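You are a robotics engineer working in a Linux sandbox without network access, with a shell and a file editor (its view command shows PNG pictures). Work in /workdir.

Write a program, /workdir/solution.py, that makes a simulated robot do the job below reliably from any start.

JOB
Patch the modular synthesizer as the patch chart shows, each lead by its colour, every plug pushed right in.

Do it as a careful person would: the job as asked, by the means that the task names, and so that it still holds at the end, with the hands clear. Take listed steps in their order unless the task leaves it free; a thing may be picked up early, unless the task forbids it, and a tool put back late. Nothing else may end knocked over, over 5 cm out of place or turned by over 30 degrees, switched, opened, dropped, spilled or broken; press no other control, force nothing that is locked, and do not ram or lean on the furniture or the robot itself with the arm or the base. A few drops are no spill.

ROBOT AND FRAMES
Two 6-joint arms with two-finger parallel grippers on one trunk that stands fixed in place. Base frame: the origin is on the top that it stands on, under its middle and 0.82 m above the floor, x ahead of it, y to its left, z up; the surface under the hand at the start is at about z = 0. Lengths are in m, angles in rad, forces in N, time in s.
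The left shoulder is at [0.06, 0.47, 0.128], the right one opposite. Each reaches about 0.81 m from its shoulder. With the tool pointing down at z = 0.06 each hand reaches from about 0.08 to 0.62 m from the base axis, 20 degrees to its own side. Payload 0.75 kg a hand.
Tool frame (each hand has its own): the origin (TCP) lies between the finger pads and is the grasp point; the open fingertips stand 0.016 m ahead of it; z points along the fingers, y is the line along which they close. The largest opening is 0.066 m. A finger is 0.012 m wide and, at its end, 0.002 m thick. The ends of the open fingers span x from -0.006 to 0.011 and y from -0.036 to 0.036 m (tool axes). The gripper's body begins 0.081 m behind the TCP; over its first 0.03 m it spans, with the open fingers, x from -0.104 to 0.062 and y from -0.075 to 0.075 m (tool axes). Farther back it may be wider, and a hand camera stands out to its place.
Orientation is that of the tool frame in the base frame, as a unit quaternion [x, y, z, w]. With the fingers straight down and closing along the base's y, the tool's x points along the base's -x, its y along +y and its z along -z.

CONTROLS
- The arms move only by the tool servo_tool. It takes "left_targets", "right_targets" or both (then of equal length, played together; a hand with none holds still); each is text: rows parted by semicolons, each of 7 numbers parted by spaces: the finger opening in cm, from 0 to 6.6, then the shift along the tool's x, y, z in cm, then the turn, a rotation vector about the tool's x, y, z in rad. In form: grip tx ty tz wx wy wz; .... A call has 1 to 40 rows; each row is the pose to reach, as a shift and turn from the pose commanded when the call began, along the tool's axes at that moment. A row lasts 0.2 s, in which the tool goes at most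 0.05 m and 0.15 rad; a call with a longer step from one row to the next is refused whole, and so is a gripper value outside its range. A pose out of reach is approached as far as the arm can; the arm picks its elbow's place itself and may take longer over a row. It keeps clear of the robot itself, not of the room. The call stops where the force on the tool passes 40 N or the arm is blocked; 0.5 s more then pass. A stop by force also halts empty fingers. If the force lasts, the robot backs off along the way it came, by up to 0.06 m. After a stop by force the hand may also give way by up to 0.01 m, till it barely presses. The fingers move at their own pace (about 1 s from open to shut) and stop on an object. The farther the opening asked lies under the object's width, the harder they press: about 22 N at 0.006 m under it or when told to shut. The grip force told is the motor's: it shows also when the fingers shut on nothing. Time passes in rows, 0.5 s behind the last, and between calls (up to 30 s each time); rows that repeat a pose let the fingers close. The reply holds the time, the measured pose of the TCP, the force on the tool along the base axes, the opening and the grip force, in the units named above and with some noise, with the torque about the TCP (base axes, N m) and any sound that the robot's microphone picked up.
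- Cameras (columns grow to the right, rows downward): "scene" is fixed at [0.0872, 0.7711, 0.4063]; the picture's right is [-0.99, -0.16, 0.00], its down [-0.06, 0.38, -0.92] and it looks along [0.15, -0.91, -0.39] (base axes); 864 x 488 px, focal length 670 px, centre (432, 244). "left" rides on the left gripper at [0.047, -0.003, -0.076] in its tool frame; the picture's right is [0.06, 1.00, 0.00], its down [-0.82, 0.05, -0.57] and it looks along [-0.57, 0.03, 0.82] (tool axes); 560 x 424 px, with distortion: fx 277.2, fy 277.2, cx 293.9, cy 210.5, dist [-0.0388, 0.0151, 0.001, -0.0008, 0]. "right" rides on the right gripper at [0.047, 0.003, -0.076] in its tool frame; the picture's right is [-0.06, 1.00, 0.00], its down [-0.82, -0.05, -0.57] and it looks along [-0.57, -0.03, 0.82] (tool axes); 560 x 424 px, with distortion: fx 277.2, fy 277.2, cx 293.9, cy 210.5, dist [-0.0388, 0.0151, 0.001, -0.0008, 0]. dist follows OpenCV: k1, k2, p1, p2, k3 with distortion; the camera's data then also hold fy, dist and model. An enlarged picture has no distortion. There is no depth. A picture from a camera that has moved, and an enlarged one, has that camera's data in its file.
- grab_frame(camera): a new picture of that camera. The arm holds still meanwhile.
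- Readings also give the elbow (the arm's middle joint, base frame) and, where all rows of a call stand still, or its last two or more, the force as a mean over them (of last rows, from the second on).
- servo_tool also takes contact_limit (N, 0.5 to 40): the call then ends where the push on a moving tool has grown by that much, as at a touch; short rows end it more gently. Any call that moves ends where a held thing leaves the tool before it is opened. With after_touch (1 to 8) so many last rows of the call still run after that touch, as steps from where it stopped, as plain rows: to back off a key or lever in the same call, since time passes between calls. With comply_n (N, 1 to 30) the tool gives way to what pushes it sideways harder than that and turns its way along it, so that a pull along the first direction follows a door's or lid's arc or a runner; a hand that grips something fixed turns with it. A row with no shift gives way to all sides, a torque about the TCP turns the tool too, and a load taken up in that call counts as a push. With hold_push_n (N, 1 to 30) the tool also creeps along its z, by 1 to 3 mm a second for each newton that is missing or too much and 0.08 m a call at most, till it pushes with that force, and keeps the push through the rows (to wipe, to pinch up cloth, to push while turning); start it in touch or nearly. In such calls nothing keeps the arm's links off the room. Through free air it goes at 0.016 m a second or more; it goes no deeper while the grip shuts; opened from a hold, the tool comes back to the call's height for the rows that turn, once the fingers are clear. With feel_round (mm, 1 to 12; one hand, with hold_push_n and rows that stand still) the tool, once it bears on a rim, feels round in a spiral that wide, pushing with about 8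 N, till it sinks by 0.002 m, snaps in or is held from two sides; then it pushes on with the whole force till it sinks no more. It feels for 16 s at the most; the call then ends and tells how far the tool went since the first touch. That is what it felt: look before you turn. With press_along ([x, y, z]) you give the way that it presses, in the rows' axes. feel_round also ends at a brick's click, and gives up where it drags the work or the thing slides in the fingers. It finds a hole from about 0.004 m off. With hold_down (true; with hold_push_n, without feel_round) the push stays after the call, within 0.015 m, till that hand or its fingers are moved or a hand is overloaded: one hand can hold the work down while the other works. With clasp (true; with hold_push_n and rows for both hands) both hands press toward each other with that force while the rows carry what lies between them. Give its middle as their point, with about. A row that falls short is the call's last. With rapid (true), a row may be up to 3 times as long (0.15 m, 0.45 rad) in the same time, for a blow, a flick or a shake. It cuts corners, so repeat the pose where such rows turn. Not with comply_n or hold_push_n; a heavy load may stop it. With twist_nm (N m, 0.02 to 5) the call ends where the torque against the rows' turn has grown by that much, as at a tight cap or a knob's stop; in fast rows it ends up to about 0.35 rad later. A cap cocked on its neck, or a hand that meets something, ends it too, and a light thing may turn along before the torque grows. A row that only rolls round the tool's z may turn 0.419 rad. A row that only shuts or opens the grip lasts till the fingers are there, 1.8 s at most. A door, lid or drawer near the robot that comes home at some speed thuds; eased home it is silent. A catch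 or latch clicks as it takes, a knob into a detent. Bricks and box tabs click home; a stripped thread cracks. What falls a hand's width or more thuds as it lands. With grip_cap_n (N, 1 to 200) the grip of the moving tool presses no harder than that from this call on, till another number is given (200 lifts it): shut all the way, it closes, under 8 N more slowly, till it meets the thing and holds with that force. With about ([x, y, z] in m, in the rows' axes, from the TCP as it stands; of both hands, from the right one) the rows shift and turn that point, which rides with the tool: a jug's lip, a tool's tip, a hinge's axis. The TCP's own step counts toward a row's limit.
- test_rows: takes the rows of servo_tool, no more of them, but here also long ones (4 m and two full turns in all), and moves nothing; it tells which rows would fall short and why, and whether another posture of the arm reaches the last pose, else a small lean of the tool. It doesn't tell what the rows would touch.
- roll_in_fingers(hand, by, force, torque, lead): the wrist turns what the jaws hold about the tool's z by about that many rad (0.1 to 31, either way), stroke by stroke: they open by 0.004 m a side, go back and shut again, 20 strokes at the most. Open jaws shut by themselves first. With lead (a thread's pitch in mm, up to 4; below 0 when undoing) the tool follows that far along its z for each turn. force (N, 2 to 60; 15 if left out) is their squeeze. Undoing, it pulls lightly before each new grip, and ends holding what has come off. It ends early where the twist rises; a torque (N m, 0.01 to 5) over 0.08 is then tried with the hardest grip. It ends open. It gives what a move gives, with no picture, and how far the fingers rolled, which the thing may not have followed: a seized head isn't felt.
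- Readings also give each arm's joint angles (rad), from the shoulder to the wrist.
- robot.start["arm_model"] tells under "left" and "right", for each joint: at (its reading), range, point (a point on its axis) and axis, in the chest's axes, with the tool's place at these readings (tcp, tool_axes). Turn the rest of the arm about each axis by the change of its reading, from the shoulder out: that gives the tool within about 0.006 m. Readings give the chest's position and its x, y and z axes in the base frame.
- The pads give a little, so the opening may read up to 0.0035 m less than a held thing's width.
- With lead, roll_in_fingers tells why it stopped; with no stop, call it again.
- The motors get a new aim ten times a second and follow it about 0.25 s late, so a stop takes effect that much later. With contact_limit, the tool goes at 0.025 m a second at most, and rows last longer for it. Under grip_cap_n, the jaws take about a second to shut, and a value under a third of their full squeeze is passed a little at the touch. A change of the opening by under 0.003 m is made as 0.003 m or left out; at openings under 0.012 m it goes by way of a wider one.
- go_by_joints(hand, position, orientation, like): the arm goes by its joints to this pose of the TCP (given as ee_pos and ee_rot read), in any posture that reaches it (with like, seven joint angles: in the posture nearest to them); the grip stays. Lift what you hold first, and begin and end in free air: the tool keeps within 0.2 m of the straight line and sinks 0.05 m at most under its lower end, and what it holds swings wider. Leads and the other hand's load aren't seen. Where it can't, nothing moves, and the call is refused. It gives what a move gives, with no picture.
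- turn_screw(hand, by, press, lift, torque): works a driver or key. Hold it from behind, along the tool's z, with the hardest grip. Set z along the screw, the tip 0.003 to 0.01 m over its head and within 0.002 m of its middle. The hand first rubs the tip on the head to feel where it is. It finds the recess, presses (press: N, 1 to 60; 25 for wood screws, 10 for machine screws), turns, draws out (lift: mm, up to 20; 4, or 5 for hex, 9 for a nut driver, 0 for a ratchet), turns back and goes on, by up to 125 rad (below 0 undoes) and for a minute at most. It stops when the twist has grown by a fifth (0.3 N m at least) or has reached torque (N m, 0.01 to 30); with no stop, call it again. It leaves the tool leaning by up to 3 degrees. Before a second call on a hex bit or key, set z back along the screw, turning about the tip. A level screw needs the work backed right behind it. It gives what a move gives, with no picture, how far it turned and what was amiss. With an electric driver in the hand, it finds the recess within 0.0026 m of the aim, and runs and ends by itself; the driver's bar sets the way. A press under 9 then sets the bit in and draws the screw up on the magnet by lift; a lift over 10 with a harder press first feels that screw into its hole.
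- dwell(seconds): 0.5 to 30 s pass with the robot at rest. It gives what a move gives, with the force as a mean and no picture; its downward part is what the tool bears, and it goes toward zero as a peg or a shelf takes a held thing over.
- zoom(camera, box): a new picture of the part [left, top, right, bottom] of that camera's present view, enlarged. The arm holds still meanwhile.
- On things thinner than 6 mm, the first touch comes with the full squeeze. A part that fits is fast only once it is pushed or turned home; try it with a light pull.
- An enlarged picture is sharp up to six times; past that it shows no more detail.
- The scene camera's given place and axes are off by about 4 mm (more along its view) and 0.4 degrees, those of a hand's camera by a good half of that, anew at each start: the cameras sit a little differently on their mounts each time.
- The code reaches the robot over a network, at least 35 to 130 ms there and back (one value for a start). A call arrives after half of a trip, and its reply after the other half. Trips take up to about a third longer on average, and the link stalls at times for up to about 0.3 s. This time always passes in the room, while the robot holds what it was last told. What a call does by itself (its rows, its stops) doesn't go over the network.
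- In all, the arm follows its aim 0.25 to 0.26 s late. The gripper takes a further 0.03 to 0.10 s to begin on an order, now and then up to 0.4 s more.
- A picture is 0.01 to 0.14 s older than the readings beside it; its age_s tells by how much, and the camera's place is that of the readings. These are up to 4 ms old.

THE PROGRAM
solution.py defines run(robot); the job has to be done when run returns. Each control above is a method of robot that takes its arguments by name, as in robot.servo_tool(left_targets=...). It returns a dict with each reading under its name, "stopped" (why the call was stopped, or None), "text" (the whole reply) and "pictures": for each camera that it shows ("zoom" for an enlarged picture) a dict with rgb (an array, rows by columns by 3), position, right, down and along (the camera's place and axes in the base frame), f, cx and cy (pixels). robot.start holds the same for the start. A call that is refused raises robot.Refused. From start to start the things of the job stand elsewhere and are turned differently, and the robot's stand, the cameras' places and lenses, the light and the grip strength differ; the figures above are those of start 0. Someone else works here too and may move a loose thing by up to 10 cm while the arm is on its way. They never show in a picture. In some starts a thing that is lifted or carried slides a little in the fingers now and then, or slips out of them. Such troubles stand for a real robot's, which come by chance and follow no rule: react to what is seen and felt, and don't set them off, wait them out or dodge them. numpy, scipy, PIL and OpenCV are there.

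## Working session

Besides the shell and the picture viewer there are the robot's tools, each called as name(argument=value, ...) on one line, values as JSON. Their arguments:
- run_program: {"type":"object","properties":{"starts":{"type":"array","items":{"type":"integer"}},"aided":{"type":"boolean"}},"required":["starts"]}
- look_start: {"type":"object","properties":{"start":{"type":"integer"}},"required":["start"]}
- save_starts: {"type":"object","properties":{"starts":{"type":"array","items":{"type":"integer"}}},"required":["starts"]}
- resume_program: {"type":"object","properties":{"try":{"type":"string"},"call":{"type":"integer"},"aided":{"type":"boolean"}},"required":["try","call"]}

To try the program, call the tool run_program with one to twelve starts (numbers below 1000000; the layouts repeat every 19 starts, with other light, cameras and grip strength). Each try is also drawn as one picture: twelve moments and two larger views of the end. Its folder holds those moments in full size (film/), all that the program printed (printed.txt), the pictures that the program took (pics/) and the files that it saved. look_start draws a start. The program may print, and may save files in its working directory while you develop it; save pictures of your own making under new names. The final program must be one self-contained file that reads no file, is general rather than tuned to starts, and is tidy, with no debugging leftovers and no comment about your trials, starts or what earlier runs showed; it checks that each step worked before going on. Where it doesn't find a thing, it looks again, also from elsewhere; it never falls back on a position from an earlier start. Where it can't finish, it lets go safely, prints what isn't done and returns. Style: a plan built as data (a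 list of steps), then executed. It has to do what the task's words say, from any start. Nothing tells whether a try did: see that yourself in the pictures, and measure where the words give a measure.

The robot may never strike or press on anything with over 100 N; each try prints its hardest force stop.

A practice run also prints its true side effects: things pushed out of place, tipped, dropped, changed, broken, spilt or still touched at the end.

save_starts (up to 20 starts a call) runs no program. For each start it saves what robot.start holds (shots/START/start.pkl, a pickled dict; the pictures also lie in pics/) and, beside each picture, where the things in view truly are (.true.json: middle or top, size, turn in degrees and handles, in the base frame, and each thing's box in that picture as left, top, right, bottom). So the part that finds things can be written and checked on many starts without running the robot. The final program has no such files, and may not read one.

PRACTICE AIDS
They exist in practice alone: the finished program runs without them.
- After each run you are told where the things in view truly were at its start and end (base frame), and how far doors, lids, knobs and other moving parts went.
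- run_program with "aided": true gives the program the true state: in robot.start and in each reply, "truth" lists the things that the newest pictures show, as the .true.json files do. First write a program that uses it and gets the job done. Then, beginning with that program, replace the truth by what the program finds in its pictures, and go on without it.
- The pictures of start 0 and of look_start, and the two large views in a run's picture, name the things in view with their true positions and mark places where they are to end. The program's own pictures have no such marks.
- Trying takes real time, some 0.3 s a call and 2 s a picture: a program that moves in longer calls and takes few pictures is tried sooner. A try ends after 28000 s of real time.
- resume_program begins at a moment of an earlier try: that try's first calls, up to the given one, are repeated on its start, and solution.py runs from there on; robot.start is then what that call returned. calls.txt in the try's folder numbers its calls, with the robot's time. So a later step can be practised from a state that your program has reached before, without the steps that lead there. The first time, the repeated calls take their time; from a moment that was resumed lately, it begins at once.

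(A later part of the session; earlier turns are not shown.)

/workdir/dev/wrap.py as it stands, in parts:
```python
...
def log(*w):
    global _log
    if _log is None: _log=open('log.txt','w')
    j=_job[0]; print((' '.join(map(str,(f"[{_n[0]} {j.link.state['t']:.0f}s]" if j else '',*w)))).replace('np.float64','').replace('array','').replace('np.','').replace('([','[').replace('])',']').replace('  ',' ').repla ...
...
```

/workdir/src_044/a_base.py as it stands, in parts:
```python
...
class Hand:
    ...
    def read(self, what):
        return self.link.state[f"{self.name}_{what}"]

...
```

run_program(starts=[41,44,49,50,34,56])

```text
start 41: the program ran to its end; ended at 2500 s after 1452 calls; force stops 0; side effects: none; picture: runs/044_start41/film.png
truly, at the start (base frame, m): red patch lead middle [0.226, 0.193, 0.01]; red plug middle [0.204, 0.099, 0.013], turned 96.0 degrees; red plug middle [0.248, 0.1, 0.013], turned 55.0 degrees; yellow plug middle [0.205, -0.31, 0.013], turned 107.0 degrees; yellow plug middle [0.249, -0.309, 0.013], turned 130.0 degrees; blue patch lead middle [0.318, 0.193, 0.01]; blue plug middle [0.296, 0.1, 0.013], turned 149.0 degrees; blue plug middle [0.34, 0.1, 0.013], turned 47.0 degrees; green patch lead middle [0.319, -0.403, 0.01]; green plug middle [0.297, -0.309, 0.013], turned 96.0 degrees; green plug middle [0.341, -0.309, 0.013], turned 100.0 degrees; purple patch lead middle [0.41, 0.194, 0.01]; purple plug middle [0.388, 0.1, 0.013], turned 96.0 degrees; purple plug middle [0.432, 0.1, 0.013], turned 138.0 degrees; orange patch lead middle [0.411, -0.403, 0.01]; orange plug middle [0.389, -0.309, 0.013], turned 109.0 degrees
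truly, at the end (base frame, m): red patch lead middle [0.361, 0.003, 0.072]; red plug middle [0.318, -0.033, 0.064], turned 81.0 degrees; red plug middle [0.318, 0.015, 0.064], turned -138.0 degrees; yellow patch lead middle [0.344, -0.017, 0.097]; yellow plug middle [0.284, 0.015, 0.064], turned 82.0 degrees; yellow plug middle [0.318, -0.081, 0.064], turned 70.0 degrees; blue patch lead middle [0.314, -0.054, 0.118]; blue plug middle [0.318, -0.129, 0.064], turned -118.0 degrees; blue plug middle [0.25, -0.033, 0.064], turned -158.0 degrees; green patch lead middle [0.325, -0.161, 0.126]; green plug middle [0.284, -0.081, 0.064], turned 28.0 degrees; green plug middle [0.284, -0.225, 0.064], turned 158.0 degrees; purple patch lead middle [0.333, -0.133, 0.109]; purple plug middle [0.284, -0.177, 0.064], turned -26.0 degrees; purple plug middle [0.284, -0.129, 0.064], turned -74.0 degrees; orange patch lead middle [0.301, -0.145, 0.105]
undone []

start 44: the program ran to its end; ended at 2808 s after 1651 calls; force stops 0; side effects: none; picture: runs/044_start44/film.png
truly, at the start (base frame, m): red patch lead middle [0.262, 0.238, 0.01]; red plug middle [0.238, 0.144, 0.013], turned 94.0 degrees; red plug middle [0.282, 0.143, 0.013], turned 53.0 degrees; yellow patch lead middle [0.254, -0.359, 0.01]; yellow plug middle [0.233, -0.265, 0.013], turned 110.0 degrees; yellow plug middle [0.278, -0.266, 0.013], turned 128.0 degrees; blue patch lead middle [0.354, 0.236, 0.01]; blue plug middle [0.33, 0.143, 0.013], turned 148.0 degrees; blue plug middle [0.374, 0.142, 0.013], turned 45.0 degrees; green patch lead middle [0.346, -0.36, 0.01]; green plug middle [0.325, -0.266, 0.013], turned 94.0 degrees; green plug middle [0.37, -0.267, 0.013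], turned 97.0 degrees; purple patch lead middle [0.445, 0.235, 0.01]; purple plug middle [0.422, 0.142, 0.013], turned 95.0 degrees; purple plug middle [0.466, 0.141, 0.013], turned 137.0 degrees; orange patch lead middle [0.438, -0.361, 0.01]
truly, at the end (base frame, m): red patch lead middle [0.387, 0.063, 0.099]; red plug middle [0.35, 0.01, 0.064], turned 113.0 degrees; red plug middle [0.351, 0.058, 0.064], turned 6.0 degrees; yellow patch lead middle [0.375, 0.025, 0.114]; yellow plug middle [0.317, 0.058, 0.064], turned 85.0 degrees; yellow plug middle [0.35, -0.038, 0.064], turned 87.0 degrees; blue patch lead middle [0.354, -0.043, 0.094]; blue plug middle [0.349, -0.086, 0.064], turned 42.0 degrees; blue plug middle [0.282, 0.011, 0.064], turned -58.0 degrees; green patch lead middle [0.291, -0.112, 0.138]; green plug middle [0.316, -0.038, 0.064], turned -24.0 degrees; green plug middle [0.314, -0.182, 0.064], turned 107.0 degrees; purple patch lead middle [0.364, -0.095, 0.119]; purple plug middle [0.315, -0.134, 0.064], turned -67.0 degrees; purple plug middle [0.315, -0.086, 0.064], turned -86.0 degrees; orange patch lead middle [0.3, -0.113, 0.093]
red lead, jack (1, 0): the left hand has no plug in its fingers; trying again
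red lead, jack (1, 0): the left hand has no plug in its fingers; trying again
undone []

start 49: the program ran to its end; ended at 2727 s after 1666 calls; force stops 0; side effects: none; picture: runs/044_start49/film.png
truly, at the start (base frame, m): red patch lead middle [0.248, 0.131, 0.01]; red plug middle [0.226, 0.037, 0.013], turned 94.0 degrees; yellow patch lead middle [0.248, -0.466, 0.01]; yellow plug middle [0.226, -0.372, 0.013], turned 106.0 degrees; yellow plug middle [0.27, -0.372, 0.013], turned 130.0 degrees; blue patch lead middle [0.34, 0.131, 0.01]; blue plug middle [0.318, 0.037, 0.013], turned 149.0 degrees; blue plug middle [0.362, 0.037, 0.013], turned 48.0 degrees; green patch lead middle [0.339, -0.466, 0.01]; green plug middle [0.318, -0.372, 0.013], turned 96.0 degrees; green plug middle [0.362, -0.372, 0.013], turned 102.0 degrees; purple patch lead middle [0.432, 0.131, 0.01]; purple plug middle [0.41, 0.037, 0.013], turned 97.0 degrees; purple plug middle [0.454, 0.037, 0.013], turned 139.0 degrees; orange patch lead middle [0.432, -0.466, 0.01]; orange plug middle [0.41, -0.372, 0.013], turned 106.0 degrees
truly, at the end (base frame, m): red patch lead middle [0.382, -0.063, 0.099]; red plug middle [0.339, -0.047, 0.064], turned -156.0 degrees; red plug middle [0.339, -0.095, 0.064], turned -40.0 degrees; yellow patch lead middle [0.361, -0.062, 0.113]; yellow plug middle [0.305, -0.047, 0.064], turned -43.0 degrees; yellow plug middle [0.339, -0.143, 0.064], turned 9.0 degrees; blue patch lead middle [0.336, -0.125, 0.107]; blue plug middle [0.271, -0.095, 0.064], turned 97.0 degrees; blue plug middle [0.339, -0.191, 0.064], turned -92.0 degrees; green patch lead middle [0.274, -0.214, 0.078]; green plug middle [0.305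, -0.143, 0.064], turned -52.0 degrees; green plug middle [0.305, -0.287, 0.064], turned 20.0 degrees; purple patch lead middle [0.317, -0.171, 0.107]; purple plug middle [0.305, -0.239, 0.064], turned 124.0 degrees; purple plug middle [0.305, -0.191, 0.064], turned -62.0 degrees; orange patch lead middle [0.344, -0.231, 0.109]
undone []

start 50: the program ran to its end; ended at 2684 s after 1635 calls; force stops 0; side effects: none; picture: runs/044_start50/film.png
truly, at the start (base frame, m): red patch lead middle [0.181, 0.243, 0.01]; red plug middle [0.163, 0.148, 0.013], turned 135.0 degrees; red plug middle [0.207, 0.15, 0.013], turned 146.0 degrees; yellow patch lead middle [0.206, -0.353, 0.01]; yellow plug middle [0.18, -0.261, 0.013], turned 21.0 degrees; yellow plug middle [0.224, -0.259, 0.013], turned 32.0 degrees; blue patch lead middle [0.273, 0.247, 0.01]; blue plug middle [0.255, 0.152, 0.013], turned 157.0 degrees; blue plug middle [0.299, 0.154, 0.013], turned 139.0 degrees; green patch lead middle [0.298, -0.35, 0.01]; green plug middle [0.272, -0.257, 0.013], turned 22.0 degrees; green plug middle [0.316, -0.255, 0.013], turned 28.0 degrees; purple patch lead middle [0.365, 0.25, 0.01]; purple plug middle [0.347, 0.156, 0.013], turned 111.0 degrees; purple plug middle [0.391, 0.158, 0.013], turned 157.0 degrees; orange patch lead middle [0.39, -0.346, 0.01]
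truly, at the end (base frame, m): red patch lead middle [0.332, 0.047, 0.08]; red plug middle [0.282, 0.021, 0.064], turned -65.0 degrees; red plug middle [0.28, 0.068, 0.064], turned -140.0 degrees; yellow patch lead middle [0.298, 0.028, 0.101]; yellow plug middle [0.246, 0.067, 0.064], turned 115.0 degrees; yellow plug middle [0.284, -0.027, 0.064], turned 31.0 degrees; blue patch lead middle [0.281, -0.006, 0.118]; blue plug middle [0.214, 0.018, 0.064], turned 16.0 degrees; blue plug middle [0.286, -0.075, 0.064], turned 39.0 degrees; green patch lead middle [0.288, -0.099, 0.106]; green plug middle [0.25, -0.029, 0.064], turned 26.0 degrees; green plug middle [0.256, -0.173, 0.064], turned 40.0 degrees; purple patch lead middle [0.295, -0.085, 0.091]; purple plug middle [0.254, -0.125, 0.064], turned -96.0 degrees; purple plug middle [0.252, -0.077, 0.064], turned 126.0 degrees; orange patch lead middle [0.284, -0.106, 0.127]
blue lead, jack (3, 0): the left hand was stopped: stopped in row 10 (left hand): the held thing left the tool; the commanded pose is now the measured one; trying again
orange lead, jack (5, 0): the left hand doesn't get to the plug; trying again
undone []

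start 34: the program ran to its end; ended at 2603 s after 1632 calls; force stops 0; side effects: none; picture: runs/044_start34/film.png
truly, at the start (base frame, m): red patch lead middle [0.187, 0.272, 0.01]; red plug middle [0.171, 0.177, 0.013], turned 98.0 degrees; red plug middle [0.215, 0.179, 0.013], turned 58.0 degrees; yellow patch lead middle [0.225, -0.324, 0.01]; yellow plug middle [0.197, -0.232, 0.013], turned 112.0 degrees; yellow plug middle [0.241, -0.229, 0.013], turned 134.0 degrees; blue patch lead middle [0.279, 0.278, 0.01]; blue plug middle [0.263, 0.183, 0.013], turned 152.0 degrees; blue plug middle [0.306, 0.185, 0.013], turned 50.0 degrees; green patch lead middle [0.317, -0.318, 0.01]; green plug middle [0.289, -0.226, 0.013], turned 99.0 degrees; green plug middle [0.333, -0.223, 0.013], turned 105.0 degrees; purple patch lead middle [0.37, 0.283, 0.01]; purple plug middle [0.354, 0.188, 0.013], turned 99.0 degrees; purple plug middle [0.398, 0.191, 0.013], turned 142.0 degrees; orange patch lead middle [0.408, -0.312, 0.01]
truly, at the end (base frame, m): red patch lead middle [0.342, 0.084, 0.111]; red plug middle [0.292, 0.051, 0.064], turned -61.0 degrees; red plug middle [0.289, 0.099, 0.064], turned 3.0 degrees; yellow patch lead middle [0.311, 0.067, 0.122]; yellow plug middle [0.255, 0.096, 0.064], turned 32.0 degrees; yellow plug middle [0.295, 0.003, 0.064], turned 61.0 degrees; blue patch lead middle [0.296, 0.004, 0.099]; blue plug middle [0.298, -0.045, 0.064], turned -179.0 degrees; blue plug middle [0.224, 0.046, 0.064], turned 22.0 degrees; green patch lead middle [0.299, -0.065, 0.114]; green plug middle [0.261, 0.001, 0.064], turned 62.0 degrees; green plug middle [0.27, -0.143, 0.064], turned 42.0 degrees; purple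 patch lead middle [0.316, -0.069, 0.1]; purple plug middle [0.267, -0.095, 0.064], turned 0.0 degrees; purple plug middle [0.264, -0.047, 0.064], turned 144.0 degrees; orange patch lead middle [0.311, -0.071, 0.105]
blue lead: the right hand has missed the cord
undone []

start 56: the program ran to its end; ended at 2426 s after 1522 calls; force stops 0; side effects: none; picture: runs/044_start56/film.png
truly, at the start (base frame, m): red patch lead middle [0.249, 0.258, 0.01]; red plug middle [0.23, 0.163, 0.013], turned 98.0 degrees; red plug middle [0.273, 0.165, 0.013], turned 57.0 degrees; yellow patch lead middle [0.266, -0.339, 0.01]; yellow plug middle [0.241, -0.245, 0.013], turned 109.0 degrees; yellow plug middle [0.285, -0.244, 0.013], turned 131.0 degrees; blue patch lead middle [0.341, 0.26, 0.01]; blue plug middle [0.321, 0.166, 0.013], turned 151.0 degrees; blue plug middle [0.365, 0.167, 0.013], turned 47.0 degrees; green patch lead middle [0.357, -0.336, 0.01]; green plug middle [0.333, -0.243, 0.013], turned 98.0 degrees; green plug middle [0.377, -0.242, 0.013], turned 102.0 degrees; purple patch lead middle [0.433, 0.263, 0.01]; purple plug middle [0.413, 0.169, 0.013], turned 99.0 degrees; purple plug middle [0.457, 0.17, 0.013], turned 141.0 degrees; orange patch lead middle [0.45, -0.333, 0.01]
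truly, at the end (base frame, m): red patch lead middle [0.334, 0.107, 0.1]; red plug middle [0.346, 0.034, 0.064], turned -164.0 degrees; red plug middle [0.344, 0.082, 0.064], turned -112.0 degrees; yellow patch lead middle [0.358, 0.061, 0.089]; yellow plug middle [0.31, 0.081, 0.064], turned -19.0 degrees; yellow plug middle [0.347, -0.014, 0.064], turned 75.0 degrees; blue patch lead middle [0.348, 0.001, 0.113]; blue plug middle [0.278, 0.032, 0.064], turned -57.0 degrees; blue plug middle [0.348, -0.062, 0.064], turned -116.0 degrees; green patch lead middle [0.271, -0.085, 0.091]; green plug middle [0.317, -0.159, 0.064], turned 37.0 degrees; green plug middle [0.313, -0.015, 0.064], turned 4.0 degrees; purple patch lead middle [0.359, -0.086, 0.122]; purple plug middle [0.316, -0.111, 0.064], turned -102.0 degrees; purple plug middle [0.314, -0.063, 0.064], turned 135.0 degrees; orange patch lead middle [0.338, -0.123, 0.109]
yellow lead, jack (0, 1): the right hand doesn't get to the plug; trying again
purple lead, jack (4, 1): the left hand has no plug in its fingers; trying again
undone []
```

```bash
cd /workdir; cat > dev/moves.py <<'E'
import glob,re,sys,numpy as np
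for f in sorted(glob.glob(f'/workdir/runs/{sys.argv[1]}*/log.txt')):
    last=None; out=[]; T=open(f).read()
    for l in T.split('\n'):
        m=re.search(r'^\[(\d+) (\d+)s\]\s+place_panel \(True,\[(.*?)\]',l)
        if m:
            s=np.array([float(x) for x in m[3].replace(' ',',').split(',') if x])
            if last is not None and np.abs((s-last)*[1,1,.15]).max()>2: out.append((int(m[1]),np.round(s-last).tolist()))
            last=s
    print(f.split('/')[3],out,'stray',T.count('stray'),'lay',T.count('lay_down'),'pull',T.count('pull_free'),'press',T.count('press_again'),'still',T.count('still_home'),'hand_over',T.count('hand_over '),'Tb',T.count('Traceback'),'last seats',[x for x in re.findall(r'seat \w+ \[[\d,]+\] (\S+)',T[T.rfind('inspect'):])])
E
python3 dev/moves.py 044; sed -i "s#for f in sorted(glob.glob('runs/03.*#for f in sorted(glob.glob('runs/044*/log.txt')):#" tmp/o5.py; python3 tmp/o5.py | grep -v "^r "; grep -h -B7 SAY runs/044*/log.txt | grep -v "trace\|grasp " | cut -c1-170
```

```text
044_start34 [] stray 1 lay 0 pull 0 press 0 still 0 hand_over 18 Tb 0 last seats ['-0.1', '-0.4', '-0.0', '-0.2', '-0.4', '0.1', '-0.3', '0.0', '0.3', '0.0', '0.0', '0.0']
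044_start41 [] stray 3 lay 0 pull 0 press 0 still 1 hand_over 17 Tb 0 last seats ['0.5', '-0.2', '-0.1', '-0.4', '0.1', '-0.3', '-0.1', '-0.2', '-0.4', '-0.2', '-0.1', '-0.1', '-0.1']
044_start44 [] stray 0 lay 0 pull 1 press 0 still 1 hand_over 17 Tb 0 last seats ['0.5', '-0.1', '-0.1', '0.1', '0.5', '-0.1', '-0.4', '-0.3', '-0.6', '-0.3', '-0.7', '-0.3', '-0.3']
044_start49 [] stray 6 lay 0 pull 0 press 0 still 1 hand_over 20 Tb 0 last seats ['-0.4', '-0.1', '-0.2', '-0.1', '-0.2', '-0.2', '-0.3', '-0.3', '-0.2', '0.5', '-0.3', '-0.0']
044_start50 [] stray 3 lay 0 pull 0 press 0 still 0 hand_over 20 Tb 0 last seats ['0.1', '-0.2', '-0.5', '-0.1', '-0.5', '-0.3', '-0.2', '-0.3', '-0.2', '-0.2', '-0.0', '-0.1']
044_start56 [] stray 1 lay 0 pull 0 press 0 still 1 hand_over 19 Tb 0 last seats ['-0.1', '0.0', '0.2', '0.5', '0.0', '-0.2', '0.2', '-0.4', '-0.3', '-0.2', '0.2', '-0.2', '0.3']
0 15 4 first h>1: 1 >=3 pushes 2 F along heading -4.2 F to shoulder -4.6 Fz 17.6
15 30 2 first h>1: 0 >=3 pushes 0 F along heading -7.5 F to shoulder -8.6 Fz 17.0
30 45 31 first h>1: 0 >=3 pushes 1 F along heading -3.7 F to shoulder -5.3 Fz 17.2
45 60 9 first h>1: 0 >=3 pushes 0 F along heading -0.3 F to shoulder -0.9 Fz 15.4
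60 80 10 first h>1: 1 >=3 pushes 0 F along heading -0.8 F to shoulder -2.3 Fz 16.8
80 110 6 first h>1: 0 >=3 pushes 0 F along heading 0.2 F to shoulder -0.2 Fz 17.3
110 180 10 first h>1: 0 >=3 pushes 0 F along heading 0.4 F to shoulder 0.1 Fz 16.6
044_start34 right (3,0) -73 0.48 [ 8.7 -0.6 22.5] [30. -0.] [(1.8, -8, 22), (-0.8, -4, 16)]
044_start34 right (3,2) 8 0.45 [ 7.5 -0.5 25.2] [25.  0.] [(2.4, -6, 19), (2.9, -5, 16), (-0.8, -8, 14)]
[1033 1604s] dress blue
[1040 1622s]  cord width right 0.0 23.6 [310.7 -24.7 174.5] [ 0.2 -0.01 -0.98]
[1041 1623s]  cord width right 0.0 23.2 [310.7 -24.6 175. ] [ 0.2 -0.01 -0.98]
[1042 1624s]  cord end (0.0,23.2)
[1043 1627s] SAY blue lead: the right hand has missed the cord
--
[163 260s] pick_up red (1,0)
[172 286s]  measure [40,39] ([252.4,76.1,14.1],[-0.2,0.9,-0.37],'d',[ 0.4,-0.1,-9. ],[0.95,1. ])
[182 299s]  grip force 24.2
[182 299s] SAY red lead,jack (1,0): the left hand has no plug in its fingers; trying again
--
[197 327s] pick_up red (1,0)
[207 354s]  measure [45,44] ([253.,74.6,13.5],[-0.17,0.95,-0.26],'d',[-0.2,-0.1,-5.8],[0.93,0.97])
[214 362s]  grip force 26.3
[214 362s] SAY red lead,jack (1,0): the left hand has no plug in its fingers; trying again
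--
[634 1042s]  measure [113,112] ([291.5,126.1,13.8],[ 0.93,0.26,-0.25],'d',[ 0.7,-0.3,-1.9],[0.97,0.82])
[640 1050s]  grip force 32.8
[640 1050s]  close_on ('left','[11.6 0. 14.2][-90.  0.]','w',0.0018,'at',[305.1,133.6,24.7],'z',[-0.17,-0.32,-0.93],'err',[0.4,0.2,0.5])
[642 1051s] hand_over left blue (3,0)
[643 1055s] REPLY stopped in row 10 (left hand): the held thing left the tool; the commanded pose is now the measured one ['stopped in row 10 (left hand): the held thing 
[644 1056s] SAY blue lead,jack (3,0): the left hand was stopped: stopped in row 10 (left hand): the held thing left the tool; the commanded pose is now the measured one; 
--
[1050 1739s]  measure [177,178] ([ 257.8,-258.4,177.7],[-0.83,0.1,0.55],'d',[ 1.9,-0.,-1.2],[0.61,0.62])
[1058 1749s]  miss left [-0.4 -0.1 -1.5] [2.7,-7.6,1.6]
[1062 1752s]  miss left [ 1.1 -1.1 8.2] [2.3,-6.8,2.1]
[1066 1756s]  miss left [ 0.1 0.3 -6.9] [4.3,-11.3,1.5]
[1070 1760s]  miss left [-0.7 0.4 6.5] [-1.6,9.0,-1.1]
[1074 1764s]  miss left [-1.8 -0.9 4.5] [-3.3,11.5,-2.5]
[1078 1768s]  miss left [ 0.1 -1.  2.9] [1.8,-5.1,2.2]
[1078 1768s] SAY orange lead,jack (5,0): the left hand doesn't get to the plug; trying again
--
[349 538s]  miss right [2.8 2. 4.5] [-0.1,0.5,19.6]
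[350 540s]  settle right True [1.8,0.8,31.6] [2.6 2. 4.1]
[351 540s]  miss right [2.6 1.9 4.2] [-0.4,-0.1,25.2]
[351 540s]  settle right True [-0.4,-0.1,25.2] [2.6 1.9 4.2]
[352 541s]  miss right [2.7 2. 4.3] [0.3,-0.2,22.5]
[352 541s]  settle right True [0.3,-0.2,22.5] [2.7 2. 4.3]
[353 542s]  miss right [2.7 2. 4.3] [-0.2,0.7,21.7]
[353 542s] SAY yellow lead,jack (0,1): the right hand doesn't get to the plug; trying again
--
[833 1285s] pick_up purple (4,1)
[841 1306s]  measure [147,146] ([415.2,66.,13.2],[ 0.05,1.,-0.02],'d',[-0.5,1.1,-4.5],[0.6,0.78])
[852 1325s]  grip force 26.3
[852 1325s] SAY purple lead,jack (4,1): the left hand has no plug in its fingers; trying again
```

View /workdir/runs/044_start50/film.png

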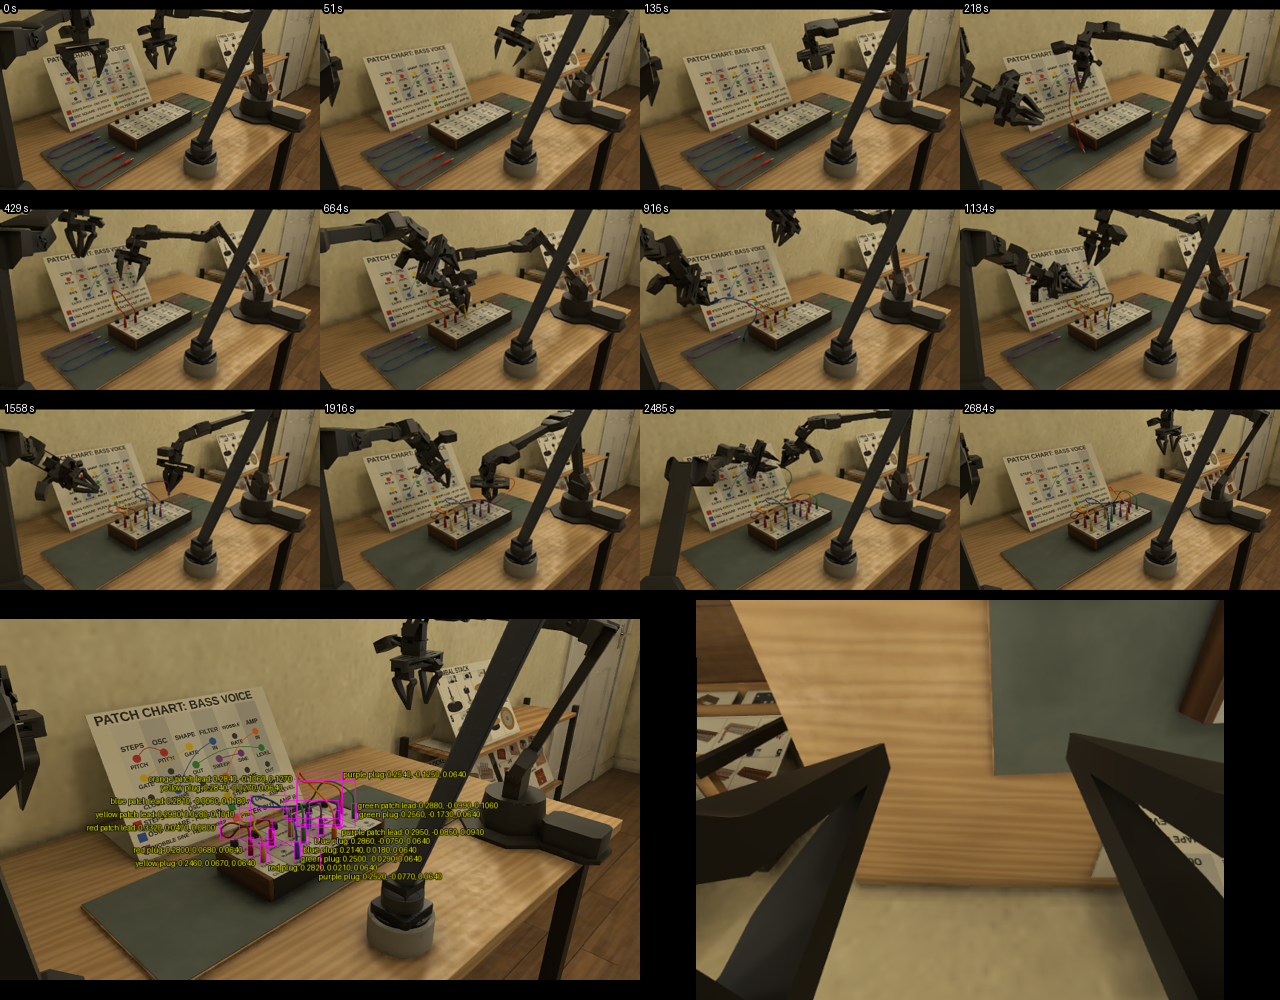

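```bash
cd /workdir; ls; wc -l src/*.py; cat src/*.py > solution.py; python3 -m py_compile solution.py && echo ok; grep -n -i -E "start[ _]?[0-9]|trial|run 0|debug|TODO|open\(|pickle|imwrite|truth" solution.py | head -20
```

```text
dev
pics
runs
shots
solution.py
src
src_021
src_025
src_027
src_033
src_036
src_041
src_044
start0
tmp
   441 src/a_base.py
   276 src/b_panel.py
    60 src/c_solids.py
   241 src/d_plug.py
    72 src/d_plug2.py
    74 src/e_chart.py
   455 src/f_room.py
   819 src/g_job.py
  2438 total
ok
163:    """One arm's kinematics, and the errors between its readings and the truth.
633:        trial = panel_through([key for key, _ in pair], np.array([place for _, place in pair]))
634:        best = max(best, {key: place for key, place in pairs if norm(place - trial.jack(key)) < 0.0015}, key=len)
```

```bash
cd /workdir; cat src/a_base.py
```

```text
"""Patch a modular synthesizer as its patch chart shows.

The panel's jacks serve as the target on which both arms and their cameras are calibrated.
Each plug is picked up where it lies and passed between the hands until one holds it upright.
That hand sets it over its jack and pushes it home while the other hand's camera watches.
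"""
import collections
import copy
import functools
import itertools

import cv2
import numpy as np
from scipy import ndimage
from scipy.sparse.csgraph import shortest_path
from scipy.spatial import ConvexHull, cKDTree
from scipy.spatial.distance import cdist
from scipy.spatial.transform import Rotation

HANDS = ("left", "right")
X, Y, UP = np.eye(3)

# The synthesizer, in its own frame: origin in the middle of the panel, x towards the knobs.
PANEL_Z = 0.054
MAT_Z = 0.008
HALF_CASE = np.array([0.075, 0.154])
JACKS = {(c, r): np.array([0.0145 - 0.034 * r, 0.12 - 0.048 * c, 0.0])
         for c in range(6) for r in range(3)}
GRID = np.array(list(JACKS.values()))
KNOBS = np.array([[0.061, 0.12 - 0.048 * c, 0.006] for c in range(6)])
RING_RADIUS = 0.0056


class Trouble(Exception):
    """A step did not work out."""


def say(*words):
    print(*words, flush=True)


# ---------------------------------------------------------------- geometry
# Most of these work on single vectors and rotations as well as on stacks of them.

def unit(v):
    v = np.asarray(v, float)
    return v / (np.linalg.norm(v, axis=-1, keepdims=True) + 1e-12)


def norm(v):
    return np.linalg.norm(v, axis=-1)


def dot(u, v):
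    return np.sum(u * v, axis=-1)


def apply(rot, v):
    return (rot @ np.asarray(v)[..., None])[..., 0]


def undo(rot):
    return np.swapaxes(rot, -1, -2)


def turn(vector):
    return cv2.Rodrigues(np.asarray(vector, float))[0]


def turn_of(matrix):
    return Rotation.from_matrix(matrix).as_rotvec()


def spin(axis, angle):
    x, y, z = axis
    cross, angle = np.array([[0, -z, y], [z, 0, -x], [-y, x, 0]]), np.asarray(angle)[..., None, None]
    return np.eye(3) + np.sin(angle) * cross + (1 - np.cos(angle)) * (cross @ cross)


def wrap(angle):
    return (angle + np.pi) % (2 * np.pi) - np.pi


def angle_about(axis, u, v):
    return np.arctan2(np.cross(u, v) @ axis, dot(u, v) - (u @ axis) * (v @ axis))


def tool_axes(heading, pitch=0.0, roll=0.0):
    """Fingers down with the tool's x along `heading`, then pitched about y and rolled about x."""
    return spin(UP, heading) @ np.diag([1.0, -1.0, -1.0]) @ spin(Y, pitch) @ spin(X, roll)


def beyond(value, limit):
    return np.maximum(value - limit, 0.0)


def gauss_newton(residuals, x, steps, rounds):
    """Least squares with a numerical Jacobian; returns the solution and its information matrix."""
    x = np.array(x, float)
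    for _ in range(rounds):
        e = residuals(x)
        jac = np.array([(residuals(x + d) - e) / h for d, h in zip(np.diag(steps), steps)]).T
        info = jac.T @ jac
        x -= np.linalg.solve(info, jac.T @ e)
    return x, info


class View:
    """A picture with the place and the axes (right, down, along) of its camera."""

    def __init__(self, picture, place=None, axes=None):
        told = np.array([picture[k] for k in ("right", "down", "along")], float).T
        self.told_place = np.array(picture["position"], float)
        self.told_axes = Rotation.from_matrix(told).as_matrix()
        self.place = self.told_place if place is None else place
        self.axes = self.told_axes if axes is None else axes
        self.rgb = np.asarray(picture["rgb"])
        self.size = np.array(self.rgb.shape[1::-1])
        self.focal = np.array([picture["f"], picture.get("fy", picture["f"])], float)
        self.centre = np.array([picture["cx"], picture["cy"]], float) - 0.5
        self.dist = np.array(picture.get("dist", np.zeros(5)), float)

    def project(self, points, place=None, axes=None):
        d = (points - (self.place if place is None else place)) @ (self.axes if axes is None else axes)
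        x, y = np.moveaxis(d[..., :2] / np.maximum(d[..., 2:], 1e-4), -1, 0)
        k1, k2, p1, p2, k3 = self.dist
        r = np.minimum(x * x + y * y, 3.0)
        g = 1 + r * (k1 + r * (k2 + r * k3))
        bent = [x * g + 2 * p1 * x * y + p2 * (r + 2 * np.minimum(x * x, 3.0)),
                y * g + 2 * p2 * x * y + p1 * (r + 2 * np.minimum(y * y, 3.0))]
        return np.stack(bent, -1) * self.focal + self.centre

    def rays(self, pixels):
        flat = ((np.asarray(pixels, float) - self.centre) / self.focal).reshape(-1, 1, 2)
        flat = cv2.undistortPoints(flat, np.eye(3), self.dist)[:, 0]
        return unit(np.c_[flat, np.ones(len(flat))] @ self.axes.T)

    def on_level(self, pixels, z):
        rays = self.rays(pixels)
        return self.place + rays * ((z - self.place[2]) / np.minimum(rays[:, 2:], -1e-3))

    def shows(self, pixels, margin=0):
        return np.all((pixels >= margin) & (pixels <= self.size - 1 - margin), axis=-1)

    def sample(self, image, points):
        """The image's values where an (m, n, 3) array of points falls; zero outside."""
        pixels = np.clip(self.project(points), -1e4, 1e4).astype(np.float32)
        return cv2.remap(image, pixels[..., 0], pixels[..., 1], cv2.INTER_LINEAR)

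    def grey(self):
        return self.rgb.astype(np.float32).mean(2)


def level_map(centre, axes, half, step):
    """Points of a level raster about `centre`; rows run along the first axis."""
    a, b = (np.arange(-round(h / step), round(h / step) + 1) * step for h in half)
    return centre + a[:, None, None] * axes[:, 0] + b[None, :, None] * axes[:, 1]


# ---------------------------------------------------------------- the arms

class Chain:
    """One arm's kinematics, and the errors between its readings and the truth.

    The errors are six joint offsets, the shift and tilt of the arm's foot, and the shift and
    turn of the camera on its mount.
    """
    SPREAD = np.array([0.05] * 6 + [0.005] * 3 + [0.01] * 2 + [0.002] * 3 + [0.003] * 3)
    WAIST_AT_TRUNK, STRAIGHT_ELBOW = 1.335, 0.196

    def __init__(self, start, hand):
        model = start["arm_model"][hand]
        chest, origin = np.array(start["chest axes"], float).T, np.array(start["chest position"])
        moving = [i for i, axis in enumerate(model["axis"]) if norm(axis) > 0.5]
        self.moving = moving
        self.at = np.array(model["at"])[moving]
        self.low, self.high = np.array(model["range"])[moving].T
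        self.points = np.array(model["point"])[moving] @ chest.T + origin
        self.axes = unit(np.array(model["axis"])[moving] @ chest.T)
        self.tcp = chest @ model["tcp"] + origin
        self.tool = Rotation.from_matrix(chest @ np.array(model["tool_axes"]).T).as_matrix()
        self.shoulder = self.points[1]
        self.errors = np.zeros(len(self.SPREAD))

    def links(self, q):
        """The TCP, the tool's axes and the joints' places as the readings would give them."""
        rot, shift, joints = np.eye(3), np.zeros(np.shape(q)[:-1] + (3,)), []
        for axis, point, angle in zip(self.axes, self.points, (q - self.at).T):
            joints.append(rot @ point + shift)
            rot = rot @ spin(axis, angle)
            shift = joints[-1] - rot @ point
        return rot @ self.tcp + shift, rot @ self.tool, joints

    def read_pose(self, q):
        return self.links(q)[:2]

    def read_joints(self, p, rot):
        """The joint angles (elbow up, wrist bent forward) for a pose; NaN if out of reach."""
        a, (_, shoulder, elbow, _, wrist, _) = self.axes, self.points
        change = rot @ self.tool.T
        goal = p + change @ (wrist - self.tcp) - shoulder
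        upper, fore = elbow - shoulder, wrist - elbow
        bend = (dot(goal, goal) - upper @ upper - fore @ fore) / (2 * norm(upper) * norm(fore))
        now = angle_about(a[2], upper, fore)
        t2 = np.sign(now) * np.arccos(np.where(np.abs(bend) <= 1, bend, np.nan)) - now
        t0 = angle_about(a[0], wrist - shoulder, goal)
        t1 = angle_about(a[1], upper + spin(a[2], t2) @ fore, apply(spin(a[0], -t0), goal))
        rest = undo(spin(a[0], t0) @ spin(a[1], t1) @ spin(a[2], t2)) @ change
        last = rest @ a[5]
        t4 = np.arccos(np.clip(last @ a[3], -1, 1)) - self.at[4]
        t3 = angle_about(a[3], spin(a[4], t4) @ a[5], last)
        rest = undo(spin(a[3], t3) @ spin(a[4], t4)) @ rest
        t5 = angle_about(a[5], a[4], rest @ a[4])
        return wrap(self.at + np.stack([t0, t1, t2, t3, t4, t5], -1))

    def true_pose(self, q, errors=None):
        e = self.errors if errors is None else errors
        p, rot = self.read_pose(q + e[:6])
        tilt = turn([e[9], e[10], 0.0])
        return self.shoulder + (p - self.shoulder) @ tilt.T + e[6:9], tilt @ rot

    def true_joints(self, p, rot):
        """The readings at which the tool truly has this pose; NaN if out of reach."""
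        e = self.errors
        tilt = turn([e[9], e[10], 0.0])
        return wrap(self.read_joints(self.shoulder + (p - e[6:9] - self.shoulder) @ tilt, tilt.T @ rot) - e[:6])

    def true_camera(self, q, place, axes, errors=None):
        """Where a hand camera truly is whose place and axes are told so at the readings q."""
        e = self.errors if errors is None else errors
        (p0, r0), (p, rot) = self.read_pose(q), self.true_pose(q, e)
        return p + rot @ (r0.T @ (place - p0) + e[11:14]), rot @ turn(e[14:17]) @ r0.T @ axes

    def jacobian(self, q, point):
        """How a point of the tool frame moves with each joint."""
        p, rot = self.true_pose(q + 1e-5 * np.eye(7, 6))
        places = p + rot @ point
        return (places[:6] - places[6]).T / 1e-5

    def forearm(self, q):
        """Points along the forearm and the wrist."""
        p, _, joints = self.links(q)
        elbow, wrist = joints[2], joints[4]
        return np.stack([elbow + s * (wrist - elbow) for s in (0.2, 0.4, 0.6, 0.8, 1)] + [0.8 * wrist + 0.2 * p], -2)

    def upper_arm(self, q):
        elbow = self.links(q)[2][2]
        return np.stack([self.shoulder + s * (elbow - self.shoulder) for s in np.linspace(0.15, 0.9, 6)], -2)

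    def room(self, q):
        """How far the arm is from its stops, a stretched elbow, a straight wrist and the trunk."""
        limits = [(q - self.low).min(-1), (self.high - q).min(-1), q[..., 2] - self.STRAIGHT_ELBOW - 0.16,
                  q[..., 4] - 0.2, 4 * (self.WAIST_AT_TRUNK - q[..., 0])]
        return np.nan_to_num(np.min(limits, 0), nan=-1.0)


class Hand:
    """Moves one arm in true coordinates.

    Friction makes every joint stop short of its command.  The command therefore leads the goal
    by a sag and half a dead band for each joint, which are learnt from move to move.
    """
    HALF_BAND = np.array([0.002, 0.019, 0.007, 0.004, 0.005, 0.003])

    def __init__(self, link, name):
        self.link, self.name = link, name
        self.chain = Chain(link.state, name)
        self.grip = min(link.state[name + "_width"], 0.066)
        self.command = self.read_pose()
        self.lead = np.c_[np.zeros(6), self.HALF_BAND]
        self.doubt = np.array([np.diag([h, h / 3]) ** 2 for h in self.HALF_BAND])
        self.way = np.zeros(6)
        self.white, self.other, self.hold, self.parked = np.ones(3), None, None, None
        self.balked = []
        self.lens = View(link.state["pictures"][name])
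        p, rot = self.read_pose()
        self.mount = rot.T @ (self.lens.told_place - p), rot.T @ self.lens.told_axes

    def read(self, what):
        return self.link.state[f"{self.name}_{what}"]

    def read_pose(self):
        return np.array(self.read("ee_pos")), Rotation.from_quat(self.read("ee_rot")).as_matrix()

    def joints(self):
        told = np.array(self.read("joint angles"))[self.chain.moving]
        fine = self.chain.read_joints(*self.read_pose())
        return fine if np.abs(fine - told).max() < 0.02 else told

    def pose(self):
        return self.chain.true_pose(self.joints())

    def opening(self):
        return round(self.read("width"), 3)

    def grips_plug(self):
        """Whether the fingers are shut on something as thick as a plug's pin or barrel."""
        return self.grip == 0.0 and 0.0008 < self.read("width") < 0.0115

    def camera_at(self, p, rot):
        e = self.chain.errors
        return p + rot @ (self.mount[0] + e[11:14]), rot @ turn(e[14:17]) @ self.mount[1]

    def servo(self, poses, pace=0.04):
        """Go through some poses, given like the readings, by at most `pace` a row."""
        steps = [self.command]
        for p, rot in poses:
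            p0, r0 = steps[-1]
            twist = turn_of(r0.T @ rot)
            count = int(max(norm(p - p0) / pace, norm(twist) / 0.14)) + 1
            steps += [(p0 + (p - p0) * i / count, r0 @ turn(twist * i / count)) for i in range(1, count + 1)]
        for i in range(1, len(steps), 21):
            self.send(steps[i:i + 21])

    def send(self, poses, **options):
        p0, r0 = self.command
        rows = [np.r_[100 * self.grip, 100 * r0.T @ (p - p0), turn_of(r0.T @ rot)] for p, rot in poses]
        text = "; ".join(" ".join(f"{x:.5f}" for x in row) for row in rows)
        reply = self.link.call("servo_tool", **{self.name + "_targets": text}, **options)
        self.command = poses[-1]
        stopped = reply["stopped"] or ("out of reach" if "out of reach" in reply["text"] else None)
        if self.joints()[2] < self.chain.STRAIGHT_ELBOW - 0.03:
            stopped = "its elbow bent the wrong way"
        if stopped:
            self.take_up_command()
            raise Trouble(f"the {self.name} hand was stopped: {stopped}")

    def take_up_command(self):
        """Give the present pose as an absolute command, so that the command is known again and the elbow is up."""
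        self.command, self.way = self.read_pose(), np.zeros(6)
        p, rot = self.chain.read_pose(self.joints() + self.lead[:, 0])
        like, elbow = list(self.read("joint angles")), self.chain.moving[2]
        like[elbow] = max(like[elbow], 0.8)
        try:
            self.link.call("go_by_joints", hand=self.name, position=list(p), like=like,
                           orientation=list(Rotation.from_matrix(rot).as_quat()))
            self.command = p, rot
        except Trouble:
            self.doubt[:, 0, 0] += (2 * self.HALF_BAND) ** 2

    def set_grip(self, opening, force=200):
        self.grip = opening
        self.send([self.command] * 2, grip_cap_n=force)

    def follow(self, path, pace=0.03):
        """Follow a path of joint readings."""
        q, before, poses = self.joints(), self.joints(), []
        for goal in path:
            self.way = np.where(np.abs(goal - q) > 0.0007, np.sign(goal - q), self.way)
            q = np.where(np.abs(goal - q) > 0.0007, goal, q)
            poses.append(self.chain.read_pose(goal + self.lead[:, 0] + self.lead[:, 1] * self.way))
        self.servo(poses + poses[-1:], pace)
        self.learn(path[-1] - self.joints(), np.abs(path[-1] - before).max())

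    def rest(self):
        """Put the command in the middle of the dead bands, so that the arm doesn't creep."""
        self.way = np.zeros(6)
        self.servo([self.chain.read_pose(self.joints() + self.lead[:, 0])])

    def sink(self, depth, point):
        """Lower a point of the tool by the shoulder alone.  The other joints rest, lest they slip."""
        q = self.joints()
        rate = -1 / self.chain.jacobian(q, point)[2, 1]
        self.way = np.eye(6)[1] * np.sign(rate)
        steps = [0.0] + [self.lead[1, 1] + abs(rate) * depth * share for share in (0.0, 0.3, 0.6, 1.0, 1.0)]
        self.servo([self.chain.read_pose(q + self.lead[:, 0] + self.way * step) for step in steps])

    def learn(self, short, travel):
        for j, h in enumerate(self.HALF_BAND):
            self.doubt[j] += np.diag([0.0007 ** 2 + min(travel, 1.0) * (h / 2) ** 2, min(travel, 1.0) * (h / 6) ** 2])
            seen = np.array([1.0, self.way[j]])
            gain = self.doubt[j] @ seen / (seen @ self.doubt[j] @ seen + 0.0015 ** 2)
            self.lead[j] += gain * np.clip(short[j], -3 * h - 0.01, 3 * h + 0.01)
            self.lead[j, 1] = np.clip(self.lead[j, 1], 0.3 * h, 1.6 * h)
            self.doubt[j] -= np.outer(gain, seen @ self.doubt[j])

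    def move(self, p, rot, pace=0.03):
        """Go a short way in a straight line."""
        p0, r0 = self.pose()
        twist = turn_of(r0.T @ rot)
        shares = np.linspace(0, 1, int(max(norm(p - p0) / (0.9 * pace), norm(twist) / 0.11)) + 2)[1:]
        path = self.chain.true_joints(p0 + shares[:, None] * (p - p0), r0 @ spin(unit(twist), shares * norm(twist)))
        if self.chain.room(path).min() < min(0.0, self.chain.room(self.joints())) - 0.02:
            raise Trouble(f"the {self.name} hand can't reach {np.round(p, 3)}")
        self.follow(path, pace)

    def miss(self, p, rot, point):
        """How far a point of the tool frame is from where the pose (p, rot) has it."""
        now, axes = self.pose()
        return now + axes @ point - p - rot @ point

    def settle(self, p, rot, within, point, tries):
        """Correct the pose until a point of the tool is that near its goal; tells whether it landed on something."""
        for _ in range(tries):
            miss = self.miss(p, rot, point)
            if miss[2] > 0.001 and self.read("contact_force")[2] > 22:
                return True
            if np.abs(miss).max() > within:
                self.move(p, rot)
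        return False

    def look(self, point=None, width=None):
        """A picture of the hand's camera: whole, or enlarged to `width` metres about `point`."""
        if point is None:
            view = View(self.link.call("grab_frame", camera=self.name)["pictures"][self.name])
        else:
            place, axes = self.camera_at(*self.pose())
            size = self.lens.size
            half = np.clip(width / norm(point - place) * self.lens.focal[0] / size[0], 0.17, 1.0) * size / 2
            middle = np.clip(self.lens.project(point, place, axes), half, size - half)
            box = [int(round(x)) for x in np.r_[middle - half, middle + half]]
            view = View(self.link.call("zoom", camera=self.name, box=box)["pictures"]["zoom"])
        view.hand, view.joints, view.opening, view.white = self, self.joints(), self.read("width"), self.white
        view.place, view.axes = self.chain.true_camera(view.joints, view.told_place, view.told_axes)
        view.tool_axes = view.axes @ self.camera_at(np.zeros(3), np.eye(3))[1].T
        view.tcp = view.place - self.camera_at(np.zeros(3), view.tool_axes)[0]
        view.hands = [((view.tcp, view.tool_axes), self.opening()), (self.other.pose(), self.other.opening())]
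        return view

    def imagine(self, q, opening, other):
        """The view from a posture, without a picture; `other` is the other hand's posture and opening."""
        view, pose = copy.copy(self.lens), self.chain.true_pose(q)
        view.place, view.axes = self.camera_at(*pose)
        view.hands = [(pose, opening), (self.other.chain.true_pose(other[0]), other[1])]
        return view


class Link:
    """Calls the robot and keeps its latest readings."""

    def __init__(self, robot):
        self.robot, self.state = robot, robot.start

    def call(self, control, **arguments):
        try:
            reply = getattr(self.robot, control)(**arguments)
        except self.robot.Refused as refusal:
            raise Trouble(f"{control} was refused: {refusal}") from refusal
        if "left_ee_pos" in reply:
            self.state = reply
        return reply
```

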